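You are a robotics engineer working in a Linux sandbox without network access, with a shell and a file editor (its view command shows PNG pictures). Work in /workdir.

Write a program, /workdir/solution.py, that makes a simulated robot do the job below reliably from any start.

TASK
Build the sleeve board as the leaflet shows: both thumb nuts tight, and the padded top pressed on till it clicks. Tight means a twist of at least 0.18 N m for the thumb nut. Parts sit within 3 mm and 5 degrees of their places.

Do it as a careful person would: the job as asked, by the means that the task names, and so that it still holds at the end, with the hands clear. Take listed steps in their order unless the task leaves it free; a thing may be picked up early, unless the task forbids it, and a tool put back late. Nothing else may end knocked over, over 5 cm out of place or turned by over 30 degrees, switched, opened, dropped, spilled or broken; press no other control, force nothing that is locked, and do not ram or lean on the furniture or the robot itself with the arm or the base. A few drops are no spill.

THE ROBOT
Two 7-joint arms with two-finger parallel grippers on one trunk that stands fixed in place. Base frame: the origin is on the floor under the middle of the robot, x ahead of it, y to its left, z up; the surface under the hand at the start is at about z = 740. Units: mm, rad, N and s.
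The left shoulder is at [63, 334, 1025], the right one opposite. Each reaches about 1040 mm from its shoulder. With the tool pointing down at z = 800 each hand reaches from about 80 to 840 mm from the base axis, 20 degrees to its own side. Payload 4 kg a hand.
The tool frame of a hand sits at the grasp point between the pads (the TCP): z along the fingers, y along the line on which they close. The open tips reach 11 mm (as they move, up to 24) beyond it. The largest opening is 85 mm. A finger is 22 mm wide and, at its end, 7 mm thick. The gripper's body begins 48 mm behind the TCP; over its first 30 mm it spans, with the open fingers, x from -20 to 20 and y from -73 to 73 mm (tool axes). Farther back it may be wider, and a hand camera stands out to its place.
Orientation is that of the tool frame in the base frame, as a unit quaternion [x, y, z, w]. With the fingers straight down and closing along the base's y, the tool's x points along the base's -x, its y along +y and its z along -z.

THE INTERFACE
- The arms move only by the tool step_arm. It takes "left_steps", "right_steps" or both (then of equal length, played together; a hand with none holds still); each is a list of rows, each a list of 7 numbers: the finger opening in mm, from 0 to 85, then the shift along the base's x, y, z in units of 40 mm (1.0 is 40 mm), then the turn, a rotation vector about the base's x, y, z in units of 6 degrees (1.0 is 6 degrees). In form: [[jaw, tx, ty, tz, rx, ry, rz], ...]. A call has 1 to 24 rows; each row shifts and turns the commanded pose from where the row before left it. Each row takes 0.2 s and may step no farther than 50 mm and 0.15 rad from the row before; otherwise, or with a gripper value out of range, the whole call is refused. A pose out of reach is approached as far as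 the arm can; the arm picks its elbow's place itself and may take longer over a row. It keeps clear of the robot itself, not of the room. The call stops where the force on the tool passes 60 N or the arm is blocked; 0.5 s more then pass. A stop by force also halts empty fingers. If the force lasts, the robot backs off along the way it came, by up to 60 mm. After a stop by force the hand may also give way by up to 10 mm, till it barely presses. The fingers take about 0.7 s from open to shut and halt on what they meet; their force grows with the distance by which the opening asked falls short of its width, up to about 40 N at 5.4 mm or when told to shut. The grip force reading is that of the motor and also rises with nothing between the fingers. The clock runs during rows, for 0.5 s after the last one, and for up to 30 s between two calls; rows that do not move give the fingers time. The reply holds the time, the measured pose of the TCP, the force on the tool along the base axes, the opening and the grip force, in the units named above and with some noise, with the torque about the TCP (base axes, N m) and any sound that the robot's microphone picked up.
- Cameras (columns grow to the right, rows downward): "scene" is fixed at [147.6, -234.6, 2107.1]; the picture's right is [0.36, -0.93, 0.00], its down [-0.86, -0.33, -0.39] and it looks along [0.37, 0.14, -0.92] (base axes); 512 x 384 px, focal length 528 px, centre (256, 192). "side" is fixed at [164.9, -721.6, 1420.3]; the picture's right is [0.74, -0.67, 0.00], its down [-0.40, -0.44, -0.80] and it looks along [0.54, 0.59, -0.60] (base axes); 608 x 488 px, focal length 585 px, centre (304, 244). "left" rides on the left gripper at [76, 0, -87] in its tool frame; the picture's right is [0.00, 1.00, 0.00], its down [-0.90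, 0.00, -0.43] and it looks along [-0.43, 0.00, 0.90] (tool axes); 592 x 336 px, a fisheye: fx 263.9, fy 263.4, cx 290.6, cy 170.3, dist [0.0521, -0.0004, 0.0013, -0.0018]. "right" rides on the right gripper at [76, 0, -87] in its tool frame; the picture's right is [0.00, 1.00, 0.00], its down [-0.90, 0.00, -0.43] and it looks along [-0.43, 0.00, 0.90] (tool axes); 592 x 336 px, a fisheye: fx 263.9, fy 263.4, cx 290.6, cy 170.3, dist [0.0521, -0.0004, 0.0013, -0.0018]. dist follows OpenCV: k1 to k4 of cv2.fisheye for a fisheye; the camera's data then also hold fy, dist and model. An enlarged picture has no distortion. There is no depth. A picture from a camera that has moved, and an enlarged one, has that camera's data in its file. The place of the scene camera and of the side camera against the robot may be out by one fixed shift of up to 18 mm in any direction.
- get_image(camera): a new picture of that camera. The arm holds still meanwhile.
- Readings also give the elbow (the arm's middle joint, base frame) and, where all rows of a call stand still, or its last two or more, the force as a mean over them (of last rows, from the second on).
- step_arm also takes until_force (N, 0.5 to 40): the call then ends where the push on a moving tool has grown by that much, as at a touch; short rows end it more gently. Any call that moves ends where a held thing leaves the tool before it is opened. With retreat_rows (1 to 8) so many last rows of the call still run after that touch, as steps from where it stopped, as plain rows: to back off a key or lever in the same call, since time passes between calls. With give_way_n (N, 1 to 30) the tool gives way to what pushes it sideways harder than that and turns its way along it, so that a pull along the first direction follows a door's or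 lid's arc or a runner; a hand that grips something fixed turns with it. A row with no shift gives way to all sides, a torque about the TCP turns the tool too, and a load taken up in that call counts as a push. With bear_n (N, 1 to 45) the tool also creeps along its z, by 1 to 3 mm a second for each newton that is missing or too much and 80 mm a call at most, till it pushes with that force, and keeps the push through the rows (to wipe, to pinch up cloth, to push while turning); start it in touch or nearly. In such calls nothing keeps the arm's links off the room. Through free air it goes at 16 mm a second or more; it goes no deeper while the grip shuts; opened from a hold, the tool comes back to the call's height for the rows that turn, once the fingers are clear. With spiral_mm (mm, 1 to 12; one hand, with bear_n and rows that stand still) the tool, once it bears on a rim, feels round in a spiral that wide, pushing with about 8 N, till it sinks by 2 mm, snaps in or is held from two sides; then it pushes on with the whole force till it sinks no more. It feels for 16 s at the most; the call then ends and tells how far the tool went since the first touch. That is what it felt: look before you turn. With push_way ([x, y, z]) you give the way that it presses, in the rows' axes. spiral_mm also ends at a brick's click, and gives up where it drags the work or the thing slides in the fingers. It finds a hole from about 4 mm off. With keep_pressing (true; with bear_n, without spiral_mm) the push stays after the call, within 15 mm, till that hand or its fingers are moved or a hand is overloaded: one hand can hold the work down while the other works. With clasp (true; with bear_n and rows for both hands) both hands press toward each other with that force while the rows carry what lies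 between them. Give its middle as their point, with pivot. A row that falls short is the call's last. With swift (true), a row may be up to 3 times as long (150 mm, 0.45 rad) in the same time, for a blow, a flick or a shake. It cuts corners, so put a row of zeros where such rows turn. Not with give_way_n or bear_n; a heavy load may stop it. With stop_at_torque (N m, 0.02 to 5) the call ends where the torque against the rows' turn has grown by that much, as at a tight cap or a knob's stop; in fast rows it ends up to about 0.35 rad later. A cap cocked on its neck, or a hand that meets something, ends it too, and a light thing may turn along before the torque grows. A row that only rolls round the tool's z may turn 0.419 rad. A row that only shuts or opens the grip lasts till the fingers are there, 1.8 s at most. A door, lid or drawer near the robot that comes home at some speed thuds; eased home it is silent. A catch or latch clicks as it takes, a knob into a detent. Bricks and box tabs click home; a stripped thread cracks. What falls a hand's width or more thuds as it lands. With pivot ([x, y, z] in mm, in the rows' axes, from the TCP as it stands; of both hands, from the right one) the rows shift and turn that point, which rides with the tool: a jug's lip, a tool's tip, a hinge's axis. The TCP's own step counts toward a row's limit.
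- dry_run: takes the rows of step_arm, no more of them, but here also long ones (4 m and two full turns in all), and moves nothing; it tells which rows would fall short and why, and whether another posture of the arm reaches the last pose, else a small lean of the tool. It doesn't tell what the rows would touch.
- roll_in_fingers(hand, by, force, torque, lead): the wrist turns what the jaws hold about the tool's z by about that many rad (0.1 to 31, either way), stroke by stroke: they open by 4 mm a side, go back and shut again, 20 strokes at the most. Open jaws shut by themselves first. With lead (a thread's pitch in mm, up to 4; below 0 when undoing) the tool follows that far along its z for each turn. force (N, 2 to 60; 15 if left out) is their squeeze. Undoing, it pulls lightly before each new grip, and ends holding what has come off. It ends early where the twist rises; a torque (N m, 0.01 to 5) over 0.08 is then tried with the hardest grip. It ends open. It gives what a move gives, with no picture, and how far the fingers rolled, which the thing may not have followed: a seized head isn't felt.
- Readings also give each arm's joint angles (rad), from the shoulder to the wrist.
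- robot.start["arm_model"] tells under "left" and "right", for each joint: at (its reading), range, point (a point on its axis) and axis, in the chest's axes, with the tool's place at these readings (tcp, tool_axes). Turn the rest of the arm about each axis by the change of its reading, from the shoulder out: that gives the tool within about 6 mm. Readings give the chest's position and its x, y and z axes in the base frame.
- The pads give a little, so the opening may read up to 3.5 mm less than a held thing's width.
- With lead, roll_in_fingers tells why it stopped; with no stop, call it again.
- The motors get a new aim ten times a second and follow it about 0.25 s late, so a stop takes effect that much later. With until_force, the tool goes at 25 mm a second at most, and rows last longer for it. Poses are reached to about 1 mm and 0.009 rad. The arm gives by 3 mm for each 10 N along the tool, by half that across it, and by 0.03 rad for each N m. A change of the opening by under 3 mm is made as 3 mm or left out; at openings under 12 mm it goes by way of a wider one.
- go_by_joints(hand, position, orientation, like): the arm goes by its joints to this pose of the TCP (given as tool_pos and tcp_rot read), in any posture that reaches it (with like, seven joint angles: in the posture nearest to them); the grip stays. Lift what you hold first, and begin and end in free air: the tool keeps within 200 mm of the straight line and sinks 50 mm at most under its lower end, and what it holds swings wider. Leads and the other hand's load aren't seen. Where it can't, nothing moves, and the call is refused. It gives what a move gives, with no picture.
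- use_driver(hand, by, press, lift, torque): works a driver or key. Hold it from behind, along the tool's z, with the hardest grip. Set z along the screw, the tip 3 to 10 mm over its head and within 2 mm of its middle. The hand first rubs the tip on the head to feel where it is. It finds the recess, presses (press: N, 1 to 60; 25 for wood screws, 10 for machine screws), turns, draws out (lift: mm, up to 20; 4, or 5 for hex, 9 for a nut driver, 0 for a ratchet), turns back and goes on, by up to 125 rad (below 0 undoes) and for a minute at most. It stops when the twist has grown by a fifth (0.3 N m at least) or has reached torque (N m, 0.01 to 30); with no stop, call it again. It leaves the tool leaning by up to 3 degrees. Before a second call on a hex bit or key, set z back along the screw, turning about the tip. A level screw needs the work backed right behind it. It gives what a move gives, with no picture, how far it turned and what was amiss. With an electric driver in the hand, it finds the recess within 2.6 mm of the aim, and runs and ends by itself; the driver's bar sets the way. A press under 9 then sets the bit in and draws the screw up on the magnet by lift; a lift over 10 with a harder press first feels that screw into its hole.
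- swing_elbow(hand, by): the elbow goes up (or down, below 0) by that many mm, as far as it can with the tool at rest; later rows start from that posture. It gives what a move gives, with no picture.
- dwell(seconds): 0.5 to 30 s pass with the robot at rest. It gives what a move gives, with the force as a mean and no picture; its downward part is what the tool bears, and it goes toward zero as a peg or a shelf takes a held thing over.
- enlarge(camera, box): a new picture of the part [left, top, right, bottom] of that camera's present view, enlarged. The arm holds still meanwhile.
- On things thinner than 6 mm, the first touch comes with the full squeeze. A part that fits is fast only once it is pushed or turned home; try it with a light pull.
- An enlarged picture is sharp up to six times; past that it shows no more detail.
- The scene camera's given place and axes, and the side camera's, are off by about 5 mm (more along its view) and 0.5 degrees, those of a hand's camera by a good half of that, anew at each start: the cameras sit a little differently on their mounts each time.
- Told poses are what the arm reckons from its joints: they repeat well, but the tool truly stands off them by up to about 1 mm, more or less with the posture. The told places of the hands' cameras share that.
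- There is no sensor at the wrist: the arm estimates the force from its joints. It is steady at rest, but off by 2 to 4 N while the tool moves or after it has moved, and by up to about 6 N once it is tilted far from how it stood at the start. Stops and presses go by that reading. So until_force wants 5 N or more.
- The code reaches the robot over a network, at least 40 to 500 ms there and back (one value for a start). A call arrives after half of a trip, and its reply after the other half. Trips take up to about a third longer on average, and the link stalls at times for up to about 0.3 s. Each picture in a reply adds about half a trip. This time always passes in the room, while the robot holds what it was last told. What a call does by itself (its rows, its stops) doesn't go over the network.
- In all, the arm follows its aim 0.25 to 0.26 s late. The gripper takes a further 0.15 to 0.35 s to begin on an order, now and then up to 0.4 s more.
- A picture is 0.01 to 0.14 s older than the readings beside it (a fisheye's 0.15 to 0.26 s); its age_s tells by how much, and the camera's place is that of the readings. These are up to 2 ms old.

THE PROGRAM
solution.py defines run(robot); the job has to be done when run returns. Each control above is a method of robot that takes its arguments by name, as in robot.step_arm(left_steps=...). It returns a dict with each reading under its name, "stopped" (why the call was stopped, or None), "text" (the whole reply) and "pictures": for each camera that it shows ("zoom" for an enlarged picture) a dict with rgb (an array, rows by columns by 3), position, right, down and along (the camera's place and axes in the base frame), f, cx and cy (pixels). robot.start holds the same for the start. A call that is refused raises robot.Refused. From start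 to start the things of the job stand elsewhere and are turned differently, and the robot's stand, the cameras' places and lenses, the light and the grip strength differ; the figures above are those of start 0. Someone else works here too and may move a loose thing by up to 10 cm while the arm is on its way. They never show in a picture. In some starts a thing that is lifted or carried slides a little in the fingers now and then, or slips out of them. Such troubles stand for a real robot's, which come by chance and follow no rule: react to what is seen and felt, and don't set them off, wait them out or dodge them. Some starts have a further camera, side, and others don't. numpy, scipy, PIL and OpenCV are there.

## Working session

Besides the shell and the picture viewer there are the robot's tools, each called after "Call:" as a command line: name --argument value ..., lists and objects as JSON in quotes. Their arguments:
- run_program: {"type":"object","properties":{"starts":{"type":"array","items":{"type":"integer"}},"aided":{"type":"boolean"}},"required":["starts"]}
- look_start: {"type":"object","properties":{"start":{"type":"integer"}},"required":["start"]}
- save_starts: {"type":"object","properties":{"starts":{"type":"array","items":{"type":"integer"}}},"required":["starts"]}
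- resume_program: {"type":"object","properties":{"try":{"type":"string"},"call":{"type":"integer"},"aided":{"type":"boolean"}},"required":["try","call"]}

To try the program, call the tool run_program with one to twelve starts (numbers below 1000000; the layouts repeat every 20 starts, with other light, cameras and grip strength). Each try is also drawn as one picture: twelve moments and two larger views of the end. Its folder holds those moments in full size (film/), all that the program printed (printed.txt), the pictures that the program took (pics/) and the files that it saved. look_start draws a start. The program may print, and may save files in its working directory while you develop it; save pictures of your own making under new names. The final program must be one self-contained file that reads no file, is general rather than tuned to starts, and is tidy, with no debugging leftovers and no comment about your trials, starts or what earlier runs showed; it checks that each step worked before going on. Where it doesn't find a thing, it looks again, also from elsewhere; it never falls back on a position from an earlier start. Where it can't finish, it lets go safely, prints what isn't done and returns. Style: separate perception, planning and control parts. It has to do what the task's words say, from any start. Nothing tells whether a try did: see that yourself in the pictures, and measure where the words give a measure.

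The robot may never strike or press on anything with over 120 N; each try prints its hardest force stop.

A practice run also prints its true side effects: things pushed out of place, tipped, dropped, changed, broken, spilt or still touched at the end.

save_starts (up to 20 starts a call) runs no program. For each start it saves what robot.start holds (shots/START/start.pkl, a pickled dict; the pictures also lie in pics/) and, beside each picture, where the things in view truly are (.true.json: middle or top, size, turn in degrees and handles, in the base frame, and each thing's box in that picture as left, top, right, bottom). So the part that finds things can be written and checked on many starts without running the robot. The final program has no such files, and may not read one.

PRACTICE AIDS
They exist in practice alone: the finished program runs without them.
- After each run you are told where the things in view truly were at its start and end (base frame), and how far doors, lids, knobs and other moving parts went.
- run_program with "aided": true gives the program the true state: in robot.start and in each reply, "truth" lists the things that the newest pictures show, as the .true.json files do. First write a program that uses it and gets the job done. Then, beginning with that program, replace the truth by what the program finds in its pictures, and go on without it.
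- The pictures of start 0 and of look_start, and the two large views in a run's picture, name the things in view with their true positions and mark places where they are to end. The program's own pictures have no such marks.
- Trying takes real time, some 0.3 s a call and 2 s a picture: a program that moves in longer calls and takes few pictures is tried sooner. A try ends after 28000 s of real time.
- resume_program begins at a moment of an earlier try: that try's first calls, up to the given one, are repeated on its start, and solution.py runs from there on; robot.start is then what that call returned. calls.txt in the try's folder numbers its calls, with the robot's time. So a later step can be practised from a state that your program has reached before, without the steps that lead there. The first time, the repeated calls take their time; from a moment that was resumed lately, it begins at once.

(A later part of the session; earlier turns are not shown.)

```bash
cd /workdir; grep -n "" runs/009_start51/trace.txt | sed -n '/fetch_board/,$p' | tail -130 | cut -c1-260
```

```text
309:  #203 pic left (1s) fetch_round<fit_round
310:     = measure_upright ['thumb nut'] ([617.36 230.02 756.98] r[0. 0. 0.] 0.83)
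311:  #204 585.8 (4s) fetch_round<fit_round step l  [618.0, 229.7, 769.9] F[0.2, -0.1, 2.8] Tz0.26 w25.6 j0.03  
312:  #205 587.9 (2s) sight_bolt<fit_round step l  [618.2, 231.0, 911.1] F[-0.8, -0.9, -2.0] Tz0.27 w25.6 j0.02  
313:  #206 591.6 (2s) sight_bolt<fit_round step l  [532.1, -123.6, 901.7] F[-0.5, -2.2, 1.7] Tz0.23 w25.6 j-0.03  
314:  #207 pic left (1s) sight_bolt<fit_round
315:     = measure_held ['thumb nut'] ([  0.97  -0.12 -12.81] r[-0.13  0.54 -0.12] 0.85)
316:     = measure_upright ['bolt'] ([ 549.62 -141.93  866.96] r[0. 0. 0.] 0.83)
317:  #208 593.2 (1s) lower<fit_round step l  [550.7, -142.0, 901.3] F[0.2, 0.5, -0.2] Tz0.01 w25.6 j-0.02  
318:  #209 594.5 (1s) lower<fit_round step l  [551.2, -142.7, 898.4] F[-1.0, -1.5, 0.2] Tz0.06 w25.6 j-0.02  
319:  #210 595.8 (1s) lower<fit_round step l  [549.8, -142.5, 895.1] F[-0.4, -1.1, 1.0] Tz0.27 w25.6 j-0.03  
320:  #211 598.0 (3s) lower<fit_round step l until=7.0 [550.0, -142.6, 881.9] F[-1.7, -0.5, 2.1] Tz0.24 w25.6 j-0.03  stopped in row 8 (left hand): TOUCH
321:  #212 599.2 (1s) fit_round step l  [550.0, -142.6, 881.9] F[-1.8, -0.6, 2.1] Tz0.25 w40.3 j-0.03  
322:  #213 663.9 (85s) tighten roll l by=31.0 force=15 torqu=0.08 lead=1.0 [549.4, -142.4, 879.6] F[0.2, -1.3, 0.7] Tz0.18 w38.3 j2.82 {'fingers rolled': 15.533, 'strokes': 6} 
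323:  #214 736.8 (104s) tighten roll l by=31.0 force=15 torqu=0.08 lead=1.0 [548.0, -141.1, 876.7] F[0.6, -1.1, 1.0] Tz0.16 w36.4 j2.81 {'fingers rolled': 15.708, 'strokes': 6} 
324:  #215 787.3 (77s) tighten roll l by=31.0 force=15 torqu=0.08 lead=1.0 [548.8, -142.0, 876.9] F[0.0, -1.7, 1.2] Tz0.22 w36.4 j0.11 {'fingers rolled': 6.51, 'strokes': 5} the twist at the wrist rose to the torque asked for
325:  #216 799.6 (22s) tighten roll l by=0.8 force=15 torqu=0.3 lead=1.0 [549.0, -141.9, 877.0] F[0.3, -1.0, 0.8] Tz0.28 w37.3 j0.46 {'fingers rolled': 0.175, 'strokes': 2} the twist at the wrist rose to the torque asked for
326:  #217 800.7 (1s) check_seated<tighten step l  [549.4, -142.0, 911.0] F[1.4, -2.3, -0.1] Tz0.24 w37.3 j0.47  
327:  #218 801.9 (1s) check_seated<tighten step l  [549.5, -141.9, 910.7] F[1.6, -1.8, 0.7] Tz0.23 w37.3 j0.47  
328:  #219 pic left (1s) check_seated<tighten
329:     = measure_upright ['thumb nut'] ([ 549.43 -141.41  863.78] r[0. 0. 0.] 0.83)
330:  #220 804.4 (1s)  step l  [549.2, -141.5, 910.9] F[0.5, -0.3, -0.1] Tz0.14 w42.5 j-0.01  
331:  #221 pic left (1s) 
332:     = measure_upright ['thumb nut'] ([ 549.05 -141.28  863.19] r[0. 0. 0.] 0.82)
333:  #222 805.7 (1s)  step l  [548.4, -140.9, 910.8] F[-1.1, -1.5, 1.3] Tz0.25 w42.5 j-0.02  
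334:  #223 808.0 (1s)  step l until=7.0 [548.5, -140.7, 875.8] F[-0.4, -0.4, 2.7] Tz0.14 w42.5 j-0.02  
335:  #224 809.8 (3s)  step l  [548.4, -141.0, 875.9] F[0.3, -0.4, 2.4] Tz0.26 w25.6 j-0.02  
336:  #225 811.0 (3s)  step l  [548.4, -141.0, 875.9] F[-0.4, -0.4, 3.0] Tz0.3 w25.6 j-0.02  
337:  #226 pic left (1s) 
338:  #227 812.6 (3s)  step l  [548.4, -141.0, 875.9] F[-0.6, -0.1, 2.6] Tz0.34 w25.6 j-0.02  
339:     yaw 0.0065 [0.02, 0.03, 0.34]
340:  #228 813.8 (3s)  step l  [548.4, -141.0, 875.9] F[0.2, 0.1, 2.4] Tz0.5 w25.6 j-0.02  
341:     yaw 0.0039 [0.05, 0.07, 0.5]
342:  #229 815.1 (3s)  step l  [548.4, -141.0, 875.9] F[-1.0, -0.7, 2.2] Tz0.38 w25.6 j-0.01  
343:     yaw -0.0069 [0.06, 0.0, 0.38]
344:  #230 816.4 (3s)  step l  [548.4, -141.0, 875.8] F[-0.7, -1.1, 1.9] Tz0.34 w25.6 j-0.00  
345:     yaw -0.0114 [0.31, -0.21, 0.34]
346:  #231 817.7 (3s)  step l  [548.3, -141.0, 875.8] F[-1.6, -0.8, 2.2] Tz0.33 w25.6 j0.00  
347:     yaw -0.0151 [0.15, -0.15, 0.33]
348:  #232 819.0 (3s)  step l  [548.4, -141.0, 875.8] F[-1.7, -0.3, 1.3] Tz0.53 w25.6 j0.01  
349:     yaw -0.0284 [0.03, -0.18, 0.53]
350:  #233 820.4 (3s)  step l  [548.3, -141.0, 875.8] F[-1.5, -0.3, 1.1] Tz0.47 w25.6 j0.01  
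351:     yaw -0.0303 [0.02, -0.16, 0.47]
352:  #234 821.6 (3s)  step l  [548.3, -141.0, 875.8] F[-2.0, -0.8, 1.0] Tz0.42 w25.6 j0.02  
353:     yaw -0.0329 [0.14, -0.41, 0.42]
354:  #235 822.9 (3s)  step l  [548.4, -141.0, 875.8] F[-0.5, -1.6, 1.0] Tz0.46 w25.9 j0.03  
355:     yaw -0.05 [0.25, -0.17, 0.46]
356:  #236 824.2 (3s)  step l  [548.4, -141.0, 875.8] F[-0.1, -0.6, 2.3] Tz0.36 w25.9 j0.04  
357:     yaw -0.0634 [-0.02, -0.14, 0.36]
358:  #237 825.5 (3s)  step l  [548.4, -141.0, 875.7] F[-0.5, -0.9, 1.3] Tz0.46 w25.9 j0.06  
359:     yaw -0.0786 [0.03, -0.04, 0.46]
360:  #238 826.7 (3s)  step l  [548.4, -141.0, 875.7] F[1.4, -0.8, 2.0] Tz0.46 w25.9 j0.08  
361:     yaw -0.0983 [0.22, 0.17, 0.46]
362:  #239 pic left (1s) 
363:  #240 828.2 (2s)  step l  [548.4, -141.0, 875.7] F[1.5, -1.0, 1.9] Tz0.22 w41.9 j0.08  
364:  #241 829.5 (1s)  step l  [548.4, -140.9, 875.7] F[1.4, -1.0, 1.9] Tz0.22 w41.9 j0.08  
365:  #242 830.6 (1s) use<fit_board step l  [548.7, -141.3, 910.3] F[-0.5, -2.2, 0.8] Tz0.23 w41.9 j0.08  
366:  #243 835.3 (3s) use<fit_board step l  [350.7, 560.8, 1000.3] F[-0.4, -1.1, 0.2] Tz0.22 w41.9 j0.14  
367:  #244 pic scene (0s) scene<find_board
368:     = spot_board ['padded top'] ([ 732. -396.  786.] r[  -0.   -0. -177.] 0.93)
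369:  #245 839.6 (2s) find_board<fetch_board step r  [699.4, -431.1, 1050.8] F[0.5, 0.4, 1.8] Tz0.23 w85.1 j-1.46  
370:  #246 pic right (1s) find_board<fetch_board
371:     = spot_board ['padded top'] ([ 728. -404.  786.] r[  -0.   -0. -177.] 0.87)
372:  #247 pic right (1s) find_board<fetch_board
373:     = measure_board ['padded top'] ([ 734.18 -401.9   785.44] r[  -0.     -0.   -177.11] 0.65)
374:  #248 844.8 (2s) fetch_board<fit_board step r  [722.8, -403.1, 911.3] F[0.1, -1.1, 0.5] Tz0.37 w76.0 j0.17  
375:  #249 pic right (1s) fetch_board<fit_board
376:     = refine ['padded top'] ([ 734.2  -402.27  785.64] r[  -0.     -0.   -177.15] 0.64)
377:  #250 845.9 (1s) fetch_board<fit_board step r  [721.1, -402.3, 911.7] F[0.2, -0.5, 1.7] Tz0.26 w76.0 j0.17  
378:  #251 851.4 (3s) fetch_board<fit_board step r until=7.0 [721.0, -402.2, 793.4] F[1.8, -0.5, 1.4] Tz0.16 w76.0 j0.16  
379:  #252 852.6 (1s) fetch_board<fit_board step r until=7.0 [721.6, -402.4, 780.9] F[2.2, -1.0, 1.7] Tz0.22 w76.0 j0.16  
380:  #253 854.6 (2s) fetch_board<fit_board step r  [721.0, -401.7, 781.4] F[1.9, -1.5, 6.0] Tz0.19 w59.6 j0.16  
381:  #254 pic right (1s) measure_held_board<fetch_board
382:     = refine ['padded top'] ([ 734.11 -400.59  785.43] r[   0.     -0.   -177.17] 0.38)
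383:  #255 857.0 (2s) fetch_board<fit_board step r  [720.9, -402.8, 917.9] F[1.4, -1.5, -2.2] Tz0.07 w59.6 j0.16  
384:  #256 858.8 (2s) fetch_board<fit_board step r  [589.5, -408.9, 918.1] F[1.1, -0.4, -2.2] Tz-0.15 w59.6 j0.20  
385:  #257 862.3 (3s) sight_seat<fit_board step r  [486.8, -108.7, 933.1] F[0.9, -0.6, -1.2] Tz-0.05 w59.6 j0.79  
386:  #258 pic right (1s) sight_seat<fit_board
387:     = measure_upright ['peg hole'] ([556.6  -83.33 848.51] r[0. 0. 0.] 0.59)
388:  #259 865.1 (2s) sight_seat<fit_board step r  [506.8, 81.8, 933.4] F[1.1, -0.2, -1.7] Tz0.06 w59.6 j0.56  
389:  #260 pic right (1s) sight_seat<fit_board
390:     = measure_upright ['peg hole'] ([578.24 107.4  848.51] r[0. 0. 0.] 0.62)
391:  #261 867.7 (2s) fit_board step r  [562.3, -21.8, 892.2] F[1.0, -0.2, -0.4] Tz0.16 w59.6 j0.72  
392:  #262 pic right (1s) measure_held_board<fit_board
393:     = refine ['padded top'] ([563.87  -8.71 896.13] r[ -0.31  -0.44 -96.66] 0.70)
394:  #263 869.2 (1s) lower<fit_board step r  [562.7, -21.8, 889.7] F[0.6, -0.3, -0.7] Tz0.31 w59.6 j0.73  
395:  #264 870.5 (1s) lower<fit_board step r  [563.5, -22.6, 885.9] F[-0.1, -1.5, -0.8] Tz0.28 w59.6 j0.73  
396:  #265 871.8 (1s) lower<fit_board step r  [563.3, -22.3, 883.1] F[1.0, -2.0, -0.6] Tz0.27 w59.6 j0.73  
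397:  #266 873.4 (3s) lower<fit_board step r until=7.0 [562.9, -23.0, 878.5] F[0.0, -1.8, -0.5] Tz0.21 w59.6 j0.73  stopped in row 5 (right hand): TOUCH
398:  #267 876.5 (7s) fit_board step r until=30.0 [563.7, -22.5, 879.1] F[-2.0, -3.4, 0.5] Tz0.2 w59.6 j0.73  stopped in row 12 (right hand): TOUCH
399:  #268 877.7 (2s) fit_board step r  [563.7, -22.3, 878.1] F[0.2, -1.5, -0.2] Tz0.22 w74.9 j0.72  
400:  #269 878.8 (1s) fit_board step r  [563.7, -22.1, 910.0] F[0.3, -0.8, 0.7] Tz-0.09 w74.9 j0.74  
401:  #270 883.7 (3s) fit_board step r  [587.1, -42.6, 1079.3] F[0.5, -0.2, -0.7] Tz0.0 w74.9 j-1.46  
402:  #271 pic right (1s) fit_board
403:     = measure_board ['padded top'] ([563.95 -10.2  875.38] r[ -0.    -0.   -96.09] 0.98)
404:  #272 887.5 (2s) press_top step r  [556.4, -82.9, 911.6] F[1.7, -0.1, -0.1] Tz0.23 w0.0 j-0.08  
405:  #273 890.1 (3s) press_top step r until=7.0 [556.6, -82.9, 900.8] F[0.0, 0.0, 2.3] Tz0.18 w0.0 j-0.08  stopped in row 9 (right hand): TOUCH
406:  #274 893.5 (9s) press_top step r until=40.0 [557.0, -82.7, 899.7] F[-8.1, -4.5, 36.3] Tz0.21 w0.0 j-0.08 {'heard': 'snap'} 
407:  #275 894.4 (2s) press_top step r  [557.0, -82.7, 899.7] F[-3.8, -2.2, 20.9] Tz0.22 w0.0 j-0.08  
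408:pressing the padded top home: the right hand fell short
409:  #276 895.3 (2s) press_top step r  [557.0, -82.7, 899.8] F[0.8, 0.7, 4.1] Tz0.19 w0.0 j-0.08  
410:pressing the padded top home: the right hand fell short
411:  #277 896.1 (2s) press_top step r  [555.9, -83.2, 908.6] F[0.5, 0.6, 0.9] Tz-0.1 w0.0 j-0.08  
412:  #278 897.4 (1s) press_top step r  [554.8, -83.7, 910.9] F[1.0, -0.2, 0.9] Tz-0.01 w0.0 j-0.08  
413:  #279 900.1 (3s) press_top step r until=7.0 [554.7, -83.8, 899.6] F[0.5, -0.5, 2.1] Tz0.34 w0.0 j-0.08  stopped in row 10 (right hand): TOUCH
414:  #280 903.9 (10s) press_top step r until=40.0 [555.4, -83.3, 899.7] F[0.8, -1.1, 3.5] Tz0.2 w0.0 j-0.08  stopped in row 14 (right hand): TOUCH
415:  #281 904.7 (2s) press_top step r  [553.8, -84.1, 910.0] F[-0.3, -0.8, -0.7] Tz-0.01 w0.0 j-0.08  
416:  #282 907.6 (2s) press_top step r  [576.0, 107.4, 912.4] F[0.2, -1.5, -0.3] Tz0.13 w0.0 j-0.04  
417:  #283 910.3 (4s) press_top step r until=7.0 [575.5, 107.0, 899.6] F[0.1, -0.6, 1.3] Tz0.24 w0.0 j-0.05  stopped in row 10 (right hand): TOUCH
418:  #284 913.8 (9s) press_top step r until=40.0 [575.7, 107.1, 899.4] F[-7.8, -7.7, 32.4] Tz0.23 w0.0 j-0.05  
419:  #285 914.7 (2s) press_top step r  [575.7, 107.2, 899.4] F[-4.3, -4.5, 18.7] Tz0.21 w0.0 j-0.05  
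420:pressing the padded top home: the right hand fell short
421:  #286 915.5 (2s) press_top step r  [575.8, 107.2, 899.5] F[-0.5, -1.0, 3.9] Tz0.22 w0.0 j-0.05  
422:pressing the padded top home: the right hand fell short
423:  #287 916.4 (2s) press_top step r  [575.6, 107.3, 908.1] F[0.7, -0.2, 0.5] Tz0.14 w0.0 j-0.05  
424:  #288 918.9 (2s) press_top step r  [555.4, -83.1, 910.9] F[1.1, -0.2, 0.2] Tz0.0 w0.0 j-0.07  
425:  #289 921.5 (3s) press_top step r until=7.0 [554.6, -83.6, 899.8] F[1.4, -0.8, 0.7] Tz0.29 w0.0 j-0.07  stopped in row 10 (right hand): TOUCH
426:  #290 925.2 (9s) press_top step r until=40.0 [555.0, -83.1, 899.7] F[0.7, -1.4, 3.3] Tz0.23 w0.0 j-0.07  stopped in row 14 (right hand): TOUCH
427:  #291 926.1 (2s) press_top step r  [554.6, -83.3, 909.6] F[0.5, -1.4, -0.2] Tz-0.01 w0.0 j-0.07  
428:  #292 928.6 (2s) press_top step r  [575.8, 106.7, 911.7] F[0.5, 0.2, -0.5] Tz0.14 w0.0 j-0.04  
429:  #293 931.3 (3s) press_top step r until=7.0 [576.2, 106.9, 899.8] F[0.5, -0.7, 2.0] Tz0.19 w0.0 j-0.05  stopped in row 10 (right hand): TOUCH
430:  #294 934.8 (8s) press_top step r until=40.0 [576.3, 107.0, 899.6] F[-7.2, -7.5, 32.7] Tz0.18 w0.0 j-0.05  
431:  #295 935.6 (2s) press_top step r  [576.3, 107.1, 899.6] F[-3.6, -4.3, 19.2] Tz0.17 w0.0 j-0.05  
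432:pressing the padded top home: the right hand fell short
433:  #296 936.5 (2s) press_top step r  [576.3, 107.1, 899.7] F[-0.3, -1.1, 5.6] Tz0.19 w0.0 j-0.05  
434:pressing the padded top home: the right hand fell short
435:  #297 937.4 (2s) leave step r  [576.5, 107.3, 908.1] F[1.1, -1.5, -0.3] Tz0.01 w0.0 j-0.04  
436:  #298 942.6 (4s) leave step r  [349.9, -560.0, 998.2] F[2.1, 1.0, 0.5] Tz0.11 w0.0 j0.10  
437:Not done: pressing the padded top home.
438:real 1135 {'step_arm': 469, 'get_image': 10, 'enlarge': 39, 'roll_in_fingers': 603}
```

```bash
cd /workdir && for s in 25 47; do echo == $s; awk '/spot_board \[.padded top/{f=1} f' runs/009_start$s/trace.txt | grep -v "pic " | head -62 | cut -c1-200; done
```

```text
== 25
     = spot_board ['padded top'] ([ 804. -356.  786.] r[  -0.   -0. -177.] 0.92)
  #216 823.0 (3s) find_board<fetch_board step r  [704.1, -389.0, 1048.7] F[2.1, 1.7, 0.1] Tz0.07 w84.8 j-1.43  
     = spot_board ['padded top'] ([ 796. -360.  786.] r[  -0.   -0. -174.] 0.82)
     = measure_board ['padded top'] ([ 802.41 -359.84  786.2 ] r[  -0.     -0.   -175.05] 0.70)
  #219 828.4 (3s) fetch_board<fit_board step r  [771.0, -361.8, 909.2] F[-0.3, 2.4, -0.2] Tz0.06 w76.0 j0.18  
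     = refine ['padded top'] ([ 802.47 -360.54  786.42] r[  -0.     -0.   -175.14] 0.57)
  #221 829.8 (1s) fetch_board<fit_board step r  [772.9, -359.9, 909.8] F[-0.1, 1.2, 0.6] Tz0.06 w76.0 j0.18  
  #222 835.4 (3s) fetch_board<fit_board step r until=7.0 [789.5, -359.7, 803.9] F[-1.4, -0.2, 1.8] Tz0.07 w76.0 j0.19  
  #223 837.2 (1s) fetch_board<fit_board step r until=7.0 [789.4, -359.8, 783.0] F[0.2, 0.8, 1.1] Tz0.06 w76.0 j0.19  
  #224 839.2 (2s) fetch_board<fit_board step r  [789.3, -359.9, 783.4] F[0.6, 1.9, -0.1] Tz0.09 w59.6 j0.18  
     = refine ['padded top'] ([ 802.33 -358.9   786.2 ] r[  -0.      0.01 -175.27] 0.31)
  #226 841.8 (2s) fetch_board<fit_board step r  [768.7, -359.3, 920.2] F[0.9, 1.2, -1.6] Tz0.12 w59.6 j0.16  
  #227 844.1 (2s) fetch_board<fit_board step r  [591.2, -373.7, 920.7] F[-0.3, 1.7, -2.2] Tz0.23 w59.6 j0.32  
  #228 849.7 (5s) sight_seat<fit_board step r  [630.8, -30.2, 935.1] F[1.6, 3.9, -1.0] Tz0.26 w59.6 j2.29  
     = measure_upright ['peg hole'] ([613.4   43.39 848.51] r[0. 0. 0.] 0.47)
  #230 855.7 (6s) use<find_base step r  [376.7, -509.6, 994.3] F[-1.5, 1.1, -2.5] Tz0.19 w59.6 j0.29  
  #231 857.1 (1s) use<find_base step r  [349.8, -560.6, 1000.2] F[0.1, 0.0, -1.5] Tz0.21 w59.6 j0.12  
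     = spot_board ['base'] ([540.  68. 758.] r[  0.   0. 165.] 0.80)
  #233 862.1 (4s) find_board<find_base step l  [559.4, 103.6, 1049.7] F[-2.7, 1.8, -1.2] Tz0.04 w84.8 j-1.43  
     = spot_board ['base'] ([544.  64. 758.] r[  0.   0. 168.] 0.50)
     = measure_board ['base'] ([543.49  58.85 758.02] r[  0.     0.   -14.78] 0.51)
     = measure_upright ['bolt'] ([558.02  56.02 867.  ] r[0. 0. 0.] 0.62)
     = measure_upright ['thumb nut'] ([557.96  55.84 864.38] r[0. 0. 0.] 0.82)
     = measure_upright ['bolt'] ([532.   58.5 867. ] r[0. 0. 0.] 0.00)
     = measure_upright ['thumb nut'] ([534.    63.02 864.5 ] r[0. 0. 0.] 0.07)
  #237 867.3 (3s) use<sight_seat step l  [350.1, 560.6, 1000.6] F[0.0, 0.6, -1.1] Tz0.07 w84.8 j0.10  
  #238 872.9 (5s) sight_seat<fit_board step r  [601.4, -80.9, 941.2] F[-0.3, 1.8, -3.3] Tz-0.01 w59.6 j1.99  
  #239 874.9 (2s) sight_seat<fit_board step r  [628.5, -29.9, 935.0] F[1.7, 1.2, -0.6] Tz0.07 w59.6 j2.28  
     = measure_upright ['peg hole'] ([613.87  43.43 848.51] r[0. 0. 0.] 0.56)
  #241 877.9 (2s) sight_seat<fit_board step r  [442.6, 19.5, 935.2] F[-0.3, 0.8, -2.6] Tz0.05 w59.6 j1.97  
     = measure_upright ['peg hole'] ([428.64  93.43 848.5 ] r[0. 0. 0.] 0.53)
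  #243 883.9 (5s) use<find_base step r  [358.7, -503.2, 994.4] F[-0.6, 2.5, -1.9] Tz0.24 w59.6 j0.28  
  #244 885.3 (1s) use<find_base step r  [349.1, -558.4, 1000.3] F[-1.0, 1.5, -2.0] Tz0.13 w59.6 j0.12  
     = spot_board ['base'] ([540.  68. 758.] r[  0.   0. 165.] 0.80)
  #246 890.3 (4s) find_board<find_base step l  [558.1, 102.6, 1050.1] F[-0.2, -0.3, -1.3] Tz0.04 w84.8 j-1.44  
     = spot_board ['base'] ([544.  64. 758.] r[  0.   0. 168.] 0.50)
     = measure_board ['base'] ([543.36  58.93 757.88] r[  0.     0.   165.22] 0.50)
     = measure_upright ['bolt'] ([532.08  58.57 867.  ] r[0. 0. 0.] 0.00)
     = measure_upright ['thumb nut'] ([533.91  63.37 864.5 ] r[0. 0. 0.] 0.08)
     = measure_upright ['bolt'] ([557.86  56.18 867.  ] r[0. 0. 0.] 0.66)
     = measure_upright ['thumb nut'] ([557.79  55.97 864.27] r[0. 0. 0.] 0.84)
  #250 895.6 (3s) use<sight_seat step l  [349.2, 559.5, 1001.0] F[-0.3, 0.2, -0.6] Tz0.08 w84.8 j0.10  
the padded top: the peg holes are not where the base puts them
  #251 901.2 (5s) sight_seat<fit_board step r  [600.7, -80.7, 941.6] F[0.2, 3.1, 0.0] Tz0.02 w59.6 j2.00  
  #252 903.0 (2s) sight_seat<fit_board step r  [627.9, -30.3, 935.2] F[0.2, 0.8, -0.9] Tz0.19 w59.6 j2.29  
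     = measure_upright ['peg hole'] ([613.8   43.33 848.5 ] r[0. 0. 0.] 0.56)
  #254 906.0 (2s) sight_seat<fit_board step r  [441.7, 18.9, 935.0] F[-0.9, 2.2, -0.9] Tz0.27 w59.6 j1.97  
     = measure_upright ['peg hole'] ([428.36  93.34 848.51] r[0. 0. 0.] 0.53)
  #256 912.0 (5s) use<find_base step r  [357.3, -503.7, 994.4] F[-0.3, 3.1, -1.6] Tz0.13 w59.6 j0.27  
  #257 913.5 (1s) use<find_base step r  [347.9, -559.0, 999.6] F[-1.3, 1.7, -2.6] Tz0.15 w59.6 j0.13  
     = spot_board ['base'] ([540.  68. 758.] r[  0.   0. 165.] 0.79)
  #259 918.5 (4s) find_board<find_base step l  [558.9, 103.1, 1050.2] F[-0.4, -0.2, -0.7] Tz-0.02 w84.8 j-1.44  
     = spot_board ['base'] ([544.  64. 758.] r[  0.   0. 168.] 0.50)
     = measure_board ['base'] ([543.38  58.66 757.91] r[  0.     0.   -14.76] 0.50)
     = measure_upright ['bolt'] ([558.03  55.9  867.  ] r[0. 0. 0.] 0.65)
     = measure_upright ['thumb nut'] ([557.96  55.69 864.32] r[0. 0. 0.] 0.83)
     = measure_upright ['bolt'] ([533.24  61.62 867.  ] r[0. 0. 0.] 0.00)
     = measure_upright ['thumb nut'] ([533.94  62.87 864.5 ] r[0. 0. 0.] 0.08)
  #263 924.6 (4s) use<sight_seat step l  [351.0, 559.1, 1001.4] F[1.2, 0.0, -1.8] Tz0.06 w84.8 j0.08  
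  #264 930.1 (5s) sight_seat<fit_board step r  [599.6, -80.8, 940.9] F[-0.2, 2.9, -0.4] Tz0.2 w59.6 j1.99  
  #265 931.9 (2s) sight_seat<fit_board step r  [626.7, -30.2, 934.9] F[0.0, 3.3, -2.3] Tz0.09 w59.6 j2.28  
     = measure_upright ['peg hole'] ([613.48  43.72 848.51] r[0. 0. 0.] 0.56)
== 47
     = spot_board ['padded top'] ([ 788. -272.  786.] r[  -0.   -0. -165.] 0.91)
  #198 715.3 (2s) find_board<fetch_board step r  [704.6, -315.2, 1048.1] F[-0.6, -2.1, -0.2] Tz-0.07 w84.9 j-1.37  
     = spot_board ['padded top'] ([ 796. -284.  786.] r[  -0.   -0. -165.] 0.84)
     = measure_board ['padded top'] ([ 803.09 -283.95  785.91] r[  -0.     -0.   -165.38] 0.70)
  #201 719.8 (2s) fetch_board<fit_board step r  [776.2, -287.2, 911.1] F[1.4, 0.3, 1.2] Tz-0.07 w76.0 j0.30  
     = refine ['padded top'] ([ 802.78 -282.77  786.09] r[  -0.     -0.   -165.31] 0.62)
  #203 720.7 (0s) fetch_board<fit_board step r  [776.4, -288.6, 910.9] F[0.7, 0.1, 0.2] Tz-0.04 w76.0 j0.29  
  #204 726.0 (3s) fetch_board<fit_board step r until=7.0 [790.1, -287.3, 804.8] F[-0.7, -0.9, 0.1] Tz-0.11 w76.0 j0.33  
  #205 727.6 (1s) fetch_board<fit_board step r until=7.0 [790.1, -287.7, 782.5] F[0.8, -1.1, 0.6] Tz-0.03 w76.0 j0.34  
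  #206 729.2 (1s) fetch_board<fit_board step r  [790.0, -287.4, 783.0] F[0.8, -1.2, 0.4] Tz-0.11 w59.5 j0.34  
     = refine ['padded top'] ([ 803.03 -283.72  785.91] r[  -0.01    0.05 -166.2 ] 0.24)
  #208 731.5 (2s) fetch_board<fit_board step r  [773.9, -288.4, 920.6] F[-1.2, -1.0, -2.3] Tz-0.15 w59.5 j0.29  
  #209 733.5 (2s) fetch_board<fit_board step r  [596.1, -334.6, 920.2] F[0.6, 0.7, -2.0] Tz-0.11 w59.5 j0.67  
  #210 736.7 (3s) sight_seat<fit_board step r  [505.4, -22.2, 935.1] F[0.8, 0.7, -1.7] Tz-0.08 w59.5 j0.24  
     = measure_upright ['peg hole'] ([505.06  52.23 848.51] r[0. 0. 0.] 0.62)
  #212 739.1 (2s) sight_seat<fit_board step r  [655.5, 55.1, 935.0] F[1.1, -0.5, -2.6] Tz0.01 w59.5 j0.00  
     = measure_upright ['peg hole'] ([675.5  142.2  848.51] r[0. 0. 0.] 0.56)
  #214 741.2 (2s) fit_board step r  [559.6, 81.0, 893.6] F[1.7, -0.6, -1.3] Tz-0.1 w59.5 j0.08  
     = refine ['padded top'] ([571.45  87.56 896.5 ] r[  -0.17    0.36 -151.9 ] 0.57)
  #216 742.5 (1s) lower<fit_board step r  [559.9, 80.9, 891.2] F[1.4, -1.2, -1.1] Tz-0.09 w59.5 j0.08  
  #217 743.6 (1s) lower<fit_board step r  [559.3, 80.3, 887.1] F[2.3, -1.5, -1.5] Tz0.01 w59.5 j0.08  
  #218 744.7 (1s) lower<fit_board step r  [559.6, 81.0, 884.0] F[0.5, -1.8, -1.6] Tz0.06 w59.5 j0.07  
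  #219 746.2 (3s) lower<fit_board step r until=7.0 [559.7, 80.7, 882.2] F[-0.1, -2.5, 0.8] Tz0.03 w59.5 j0.07  stopped in row 4 (right hand): TOUCH
  #220 757.6 (27s) lower<fit_board step r bear_=10.0 spira=4.0 push_=[0.0, 0.0, -1.0] [555.8, 74.8, 877.8] F[1.0, -0.8, 0.1] Tz0.13 w59.5 j0.05 {'the right tool went since the first touch': [-4.0, -6.
  #221 759.0 (3s) lower<fit_board step r until=7.0 [555.8, 74.9, 877.8] F[-0.2, -0.3, -0.1] Tz-0.04 w59.5 j0.05  stopped in row 4 (right hand): TOUCH
  #222 762.0 (7s) fit_board step r until=30.0 [555.8, 74.9, 877.7] F[-1.6, -1.8, 0.9] Tz-0.03 w59.5 j0.05  stopped in row 13 (right hand): TOUCH
  #223 763.2 (2s) fit_board step r  [555.8, 74.9, 877.6] F[-0.8, -0.9, 0.0] Tz-0.1 w74.7 j0.05  
  #224 764.3 (1s) fit_board step r  [556.2, 75.2, 910.8] F[-0.1, 0.0, -2.3] Tz-0.13 w74.7 j0.03  
  #225 767.6 (2s) fit_board step r  [571.9, 39.1, 1079.3] F[2.2, -0.6, -2.7] Tz-0.13 w74.7 j-1.39  
     = measure_board ['padded top'] ([574.12  86.04 875.17] r[  -0.     -0.   -154.02] 0.82)
  #227 771.3 (2s) press_top step r  [504.3, 51.3, 913.0] F[1.0, -2.7, -0.7] Tz-0.13 w0.0 j0.28  
  #228 773.6 (3s) press_top step r until=7.0 [504.3, 52.1, 903.4] F[0.8, -1.3, -0.9] Tz0.11 w0.0 j0.28  stopped in row 9 (right hand): TOUCH
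  #229 777.0 (7s) press_top step r until=40.0 [504.3, 52.1, 903.0] F[-9.6, -9.5, 34.6] Tz0.14 w0.0 j0.29  
  #230 777.7 (2s) press_top step r  [504.4, 52.2, 903.1] F[-6.0, -6.4, 24.3] Tz0.02 w0.0 j0.28  
pressing the padded top home: the right hand fell short
  #231 778.5 (2s) press_top step r  [504.5, 52.3, 903.2] F[-1.0, -2.0, 12.8] Tz0.01 w0.0 j0.28  
pressing the padded top home: the right hand fell short
  #232 779.2 (2s) press_top step r  [504.4, 52.1, 903.4] F[1.6, 0.1, 1.3] Tz-0.01 w0.0 j0.28  
pressing the padded top home: the right hand fell short
  #233 780.0 (1s) press_top step r  [504.2, 51.9, 909.0] F[0.7, -1.1, -1.0] Tz-0.14 w0.0 j0.27  
  #234 781.1 (1s) press_top step r  [504.3, 50.8, 910.8] F[-0.5, -1.7, -1.2] Tz-0.14 w0.0 j0.27  
  #235 783.1 (3s) press_top step r until=7.0 [504.4, 50.4, 903.5] F[-1.3, -0.6, -0.3] Tz0.04 w0.0 j0.28  stopped in row 7 (right hand): TOUCH
  #236 786.5 (8s) press_top step r until=40.0 [504.3, 50.2, 903.0] F[-12.2, -9.5, 35.3] Tz0.01 w0.0 j0.28  
  #237 787.2 (2s) press_top step r  [504.4, 50.3, 903.1] F[-8.4, -6.8, 25.0] Tz-0.01 w0.0 j0.28  
pressing the padded top home: the right hand fell short
  #238 788.0 (2s) press_top step r  [504.5, 50.4, 903.3] F[-5.2, -4.4, 14.5] Tz0.02 w0.0 j0.28  
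pressing the padded top home: the right hand fell short
  #239 788.7 (2s) press_top step r  [504.6, 50.6, 903.4] F[-1.8, -1.6, 3.1] Tz0.07 w0.0 j0.27  
pressing the padded top home: the right hand fell short
  #240 789.5 (1s) leave step r  [504.2, 50.4, 909.1] F[-0.1, -0.1, -0.7] Tz-0.22 w0.0 j0.27  
  #241 793.5 (3s) leave step r  [348.6, -560.4, 998.0] F[1.1, 0.4, 0.2] Tz-0.17 w0.0 j0.39  
  #242 797.1 (2s) leave go_b r posit=[350.0, -560.0, 1000.0] orien=[0.9442744891759953, -0.32915906351096114, 0.0, 0.0] like=[-0.67, 0.2, 0.0, 1.85, 0.0, 1.1, 0.0] [350.0, -560.5, 999.5] F[-1.8, -1.3,
Not done: pressing the padded top home.
real 1028 {'step_arm': 368, 'get_image': 5, 'enlarge': 28, 'roll_in_fingers': 617, 'go_by_joints': 2}
```

```bash
cd /workdir && awk '/spot_board \[.arm/{f=1} f' runs/009_start41/trace.txt | head -48 | cut -c1-230; cat my/show.py my/dev.py
```

```text
     = spot_board ['arm'] ([ 744. -344.  774.] r[  0.   0. 174.] 0.83)
  #81 166.3 (2s) find_board<fetch_board step r  [704.1, -382.0, 1050.1] F[0.1, 0.6, 0.0] Tz-0.05 w85.0 j-1.51  
  #82 pic right (1s) find_board<fetch_board
     = spot_board ['arm'] ([ 756. -348.  774.] r[  0.   0. 174.] 0.85)
  #83 pic right (1s) find_board<fetch_board
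     = measure_board ['arm'] ([ 755.03 -345.    773.35] r[  0.    0.  174.7] 0.95)
  #84 170.5 (2s) fetch_board<fit_board step r  [740.6, -344.7, 910.6] F[1.1, -0.8, -0.5] Tz0.23 w76.3 j-0.13  
  #85 pic right (1s) fetch_board<fit_board
     = refine ['arm'] ([ 752.86 -345.44  773.33] r[  0.     0.   174.64] 0.94)
  #86 171.4 (0s) fetch_board<fit_board step r  [742.3, -343.6, 909.8] F[1.7, -0.4, 0.8] Tz0.18 w76.3 j-0.13  
  #87 176.8 (3s) fetch_board<fit_board step r until=7.0 [742.4, -343.8, 794.7] F[1.7, -0.8, 0.1] Tz0.26 w76.3 j-0.15  
  #88 178.4 (1s) fetch_board<fit_board step r until=7.0 [742.3, -343.7, 773.1] F[2.3, 0.4, -0.9] Tz0.2 w76.3 j-0.15  
  #89 180.2 (2s) fetch_board<fit_board step r  [742.3, -344.0, 773.3] F[2.3, 0.3, -1.0] Tz0.16 w59.1 j-0.15  
  #90 pic right (1s) measure_held_board<fetch_board
     = measure_held ['arm'] ([-10.86  -0.43  -0.35] r[-0.12  0.06  0.06] 0.94)
  #91 182.3 (2s) fetch_board<fit_board step r  [742.4, -343.8, 909.7] F[2.4, -1.0, -3.1] Tz0.07 w59.1 j-0.13  
  #92 184.1 (2s) fetch_board<fit_board step r  [590.4, -329.7, 910.3] F[1.0, -1.1, -3.7] Tz0.1 w59.1 j-0.23  
  #93 188.2 (4s) sight_seat<fit_board step r  [499.5, -49.1, 925.3] F[1.9, -0.8, -2.6] Tz0.09 w59.1 j0.95  
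  #94 pic right (1s) sight_seat<fit_board
     = measure_upright ['bolt'] ([548.21  -0.76 866.92] r[0. 0. 0.] 0.72)
  #95 190.3 (2s) sight_seat<fit_board step r  [539.2, -157.0, 925.1] F[1.0, 1.4, -2.1] Tz0.09 w59.1 j1.17  
  #96 pic right (1s) sight_seat<fit_board
     = measure_upright ['bolt'] ([ 588.15 -108.83  866.94] r[0. 0. 0.] 0.77)
  #97 192.9 (2s) fit_board step r  [546.4, 5.5, 892.8] F[1.2, -0.4, -2.9] Tz0.04 w59.1 j0.96  
  #98 pic right (1s) measure_held_board<fit_board
     = measure_held ['arm'] ([-10.5   -0.48  -0.36] r[-0.1   0.02  0.05] 0.95)
  #99 194.2 (1s) lower<fit_board step r  [546.0, 6.2, 890.2] F[0.9, -0.4, -2.3] Tz0.12 w59.1 j0.96  
  #100 195.3 (1s) lower<fit_board step r  [546.1, 5.9, 886.6] F[0.2, -0.7, -2.3] Tz0.08 w59.1 j0.96  
  #101 196.5 (1s) lower<fit_board step r  [546.8, 5.1, 884.0] F[0.9, -0.3, -2.6] Tz0.1 w59.1 j0.96  
  #102 199.9 (5s) lower<fit_board step r until=7.0 [547.0, 5.6, 852.9] F[1.8, 0.5, -0.7] Tz0.1 w59.1 j0.95  stopped in row 14 (right hand): TOUCH
  #103 201.5 (2s) fit_board step r  [547.0, 5.6, 853.0] F[1.1, -0.2, 1.2] Tz0.06 w74.9 j0.95  
  #104 202.8 (1s) fit_board step r  [546.8, 5.7, 911.0] F[2.5, -0.8, -1.0] Tz-0.01 w74.9 j0.99  
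  #105 208.2 (3s) fit_board step r  [565.4, -17.7, 1081.1] F[0.7, 1.3, -1.3] Tz0.09 w74.9 j-1.53  
  #106 pic right (1s) fit_board
     = measure_board ['arm'] ([543.56  15.34 848.52] r[  0.     0.   -70.73] 0.32)
the arm: the arm is not on its seat
  #107 212.3 (2s) scene<find_board step r  [349.3, -560.4, 999.9] F[1.2, -0.1, -0.4] Tz0.1 w74.9 j0.06  
  #108 pic scene (0s) scene<find_board
     = spot_board ['arm'] ([592.  20. 774.] r[  0.   0. -72.] 0.26)
  #109 217.5 (3s) find_board<fetch_board step r  [620.4, -34.7, 1048.6] F[0.4, -0.2, 0.1] Tz0.07 w85.0 j-1.52  
  #110 pic right (1s) find_board<fetch_board
     = spot_board ['arm'] ([484.  72. 774.] r[  0.   0. 102.] 0.28)
  #111 221.4 (2s) find_board<fetch_board step r  [599.1, -370.8, 1049.7] F[1.7, -0.2, -1.3] Tz0.13 w85.0 j-1.47  
  #112 pic right (1s) find_board<fetch_board
     = spot_board ['arm'] ([ 828. -572.  774.] r[  0.   0. 171.] 0.21)
  #113 226.4 (2s) find_board<fetch_board step r  [491.8, 149.6, 1048.7] F[1.1, -0.8, 1.1] Tz-0.04 w85.0 j-1.55  
  #114 pic right (1s) find_board<fetch_board
     = spot_board ['arm'] ([792. 196. 774.] r[  -0.   -0. -138.] 0.21)
exec(open('my/dev.py').read())
# usage: show.py run size cols tagsubstr|index...
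log=load(glob.glob(f'runs/{sys.argv[1]}*/log.pkl')[0]); size=int(sys.argv[2]); cols=int(sys.argv[3]); T=[]
for i,e in enumerate(log):
    if any((a.isdigit() and int(a)==e['n']) or ('-' in a and a.replace('-','').isdigit() and int(a.split('-')[0])<=e['n']<=int(a.split('-')[1])) or (not a[0].isdigit() and a in e['tag']) for a in sys.argv[4:]):
        im=e['pic']['rgb'][...,::-1].copy(); s=size/max(im.shape[:2]); im=cv2.resize(im,None,fx=s,fy=s,interpolation=cv2.INTER_AREA)
        cv2.putText(im,f"#{e['n']} {e['tag']}",(3,14),0,0.45,(0,255,255),1); T.append(im)
montage(T,cols,'my/a.png')
import pickle,glob,sys,time
for f in sorted(glob.glob('/workdir/src/[a-e]_*.py')): exec(compile(open(f).read(),f,'exec'))
np.set_printoptions(precision=3,suppress=True,linewidth=200)
def overlay(view,items,size=None):
    im=np.clip(view.rgb,0,255).astype(np.uint8)[...,::-1].copy()
    for shape,pose in items:
        _,px,_,_=edge_pixels(view,shape,pose)
        for p in px[view.inside(px)]: cv2.circle(im,(int(round(p[0]*16)),int(round(p[1]*16))),14,(255,0,255),-1,cv2.LINE_AA,4)
    return im
def crop(view,im,P,half,size=400):
    c=view.project(np.array(P,float)); h=half*view.scale(np.array(P,float)); s=size/(2*h)
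    M=np.array([[s,0,size/2-s*c[0]],[0,s,size/2-s*c[1]]]); return cv2.warpAffine(im,M,(size,size),flags=cv2.INTER_CUBIC)
def montage(t,cols,out):
    H=max(i.shape[0] for i in t); W=max(i.shape[1] for i in t)
    t=[np.pad(i,((0,H-i.shape[0]),(0,W-i.shape[1]),(0,0))) for i in t]
    while len(t)%cols: t.append(t[0]*0)
    cv2.imwrite(out,np.vstack([np.hstack(t[k:k+cols]) for k in range(0,len(t),cols)]))
def load(path):
    log=pickle.load(open(path,'rb'))
    for e in log:
        if e['pic']['rgb'].ndim<3: e['pic']['rgb']=cv2.imdecode(e['pic']['rgb'],1)
    return log
def hpose(e,side=None):
    side=side or e['cam']; r=e['read']
    return Pose(r[side+'_tool_pos'],Rotation.from_quat(r[side+'_tcp_rot']).as_matrix()@TOOL_IN_HAND)
def ev(e):
    m=e.get('mount'); side=e['cam']
    if side not in('left','right'): return View(e['pic'])
    return View(e['pic'],Pose(*m) if m else None,e.get('tc'),[(hpose(e),*b) for b in gripper_boxes(e['read'][side+'_width'])])
import json
def truth(s):
    seen={}
    for f in glob.glob(f'shots/{s%20}/pics/*.true.json'):
        for th in json.load(open(f))['things']: seen.setdefault(th['name'],{})[tuple(th['centre'])]=th
    return {k:list(v.values()) for k,v in seen.items()}
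```

```bash
cd /workdir && python3 my/show.py 009_start41 700 2 98 106 && grep -n "fit_board" runs/009_start*/trace.txt | grep "until=7" | grep lower | cut -c1-220
```

```text
runs/009_start23/trace.txt:144:  #86 167.2 (4s) lower<fit_board step r until=7.0 [575.8, -84.0, 865.0] F[0.6, -0.4, 0.5] Tz0.02 w59.1 j-0.34  stopped in row 11 (right hand): TOUCH
runs/009_start25/trace.txt:169:  #101 216.9 (3s) lower<fit_board step r until=7.0 [557.1, 56.9, 866.5] F[-0.6, 1.6, -1.7] Tz0.09 w59.6 j1.98  stopped in row 10 (right hand): TOUCH
runs/009_start25/trace.txt:411:  #274 944.0 (3s) lower<fit_board step r until=7.0 [554.4, 59.1, 881.8] F[0.6, 1.8, -1.0] Tz0.08 w59.6 j2.08  stopped in row 5 (right hand): TOUCH
runs/009_start25/trace.txt:413:  #276 953.9 (3s) lower<fit_board step r until=7.0 [550.2, 55.3, 873.2] F[1.4, 0.5, 0.4] Tz0.24 w59.6 j2.05  stopped in row 2 (right hand): TOUCH
runs/009_start33/trace.txt:169:  #101 206.0 (2s) lower<fit_board step r until=7.0 [644.4, -10.1, 885.8] F[-2.3, 0.5, -2.3] Tz0.05 w59.2 j-1.55  stopped in row 4 (right hand): TOUCH
runs/009_start33/trace.txt:171:  #103 218.3 (2s) lower<fit_board step r until=7.0 [640.9, -4.1, 855.0] F[-2.5, 0.3, 5.2] Tz-0.05 w59.2 j-1.55  
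runs/009_start38/trace.txt:143:  #85 169.2 (4s) lower<fit_board step r until=7.0 [549.9, 24.1, 856.2] F[0.2, 0.1, 1.2] Tz-0.01 w59.2 j-2.32  stopped in row 14 (right hand): TOUCH
runs/009_start41/trace.txt:170:  #102 199.9 (5s) lower<fit_board step r until=7.0 [547.0, 5.6, 852.9] F[1.8, 0.5, -0.7] Tz0.1 w59.1 j0.95  stopped in row 14 (right hand): TOUCH
runs/009_start47/trace.txt:143:  #85 159.1 (4s) lower<fit_board step r until=7.0 [559.6, 79.9, 852.5] F[0.9, -0.4, -2.0] Tz0.04 w59.5 j-0.03  stopped in row 14 (right hand): TOUCH
runs/009_start47/trace.txt:319:  #219 746.2 (3s) lower<fit_board step r until=7.0 [559.7, 80.7, 882.2] F[-0.1, -2.5, 0.8] Tz0.03 w59.5 j0.07  stopped in row 4 (right hand): TOUCH
runs/009_start47/trace.txt:321:  #221 759.0 (3s) lower<fit_board step r until=7.0 [555.8, 74.9, 877.8] F[-0.2, -0.3, -0.1] Tz-0.04 w59.5 j0.05  stopped in row 4 (right hand): TOUCH
runs/009_start51/trace.txt:223:  #134 277.3 (3s) lower<fit_board step r until=7.0 [563.0, -22.5, 865.9] F[2.2, 1.1, -1.1] Tz0.06 w59.6 j0.59  stopped in row 10 (right hand): TOUCH
runs/009_start51/trace.txt:397:  #266 873.4 (3s) lower<fit_board step r until=7.0 [562.9, -23.0, 878.5] F[0.0, -1.8, -0.5] Tz0.21 w59.6 j0.73  stopped in row 5 (right hand): TOUCH
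runs/009_start54/trace.txt:171:  #103 224.9 (4s) lower<fit_board step r until=7.0 [631.3, 8.1, 869.0] F[-0.2, -0.7, 0.0] Tz0.36 w59.1 j-1.32  stopped in row 10 (right hand): TOUCH
```

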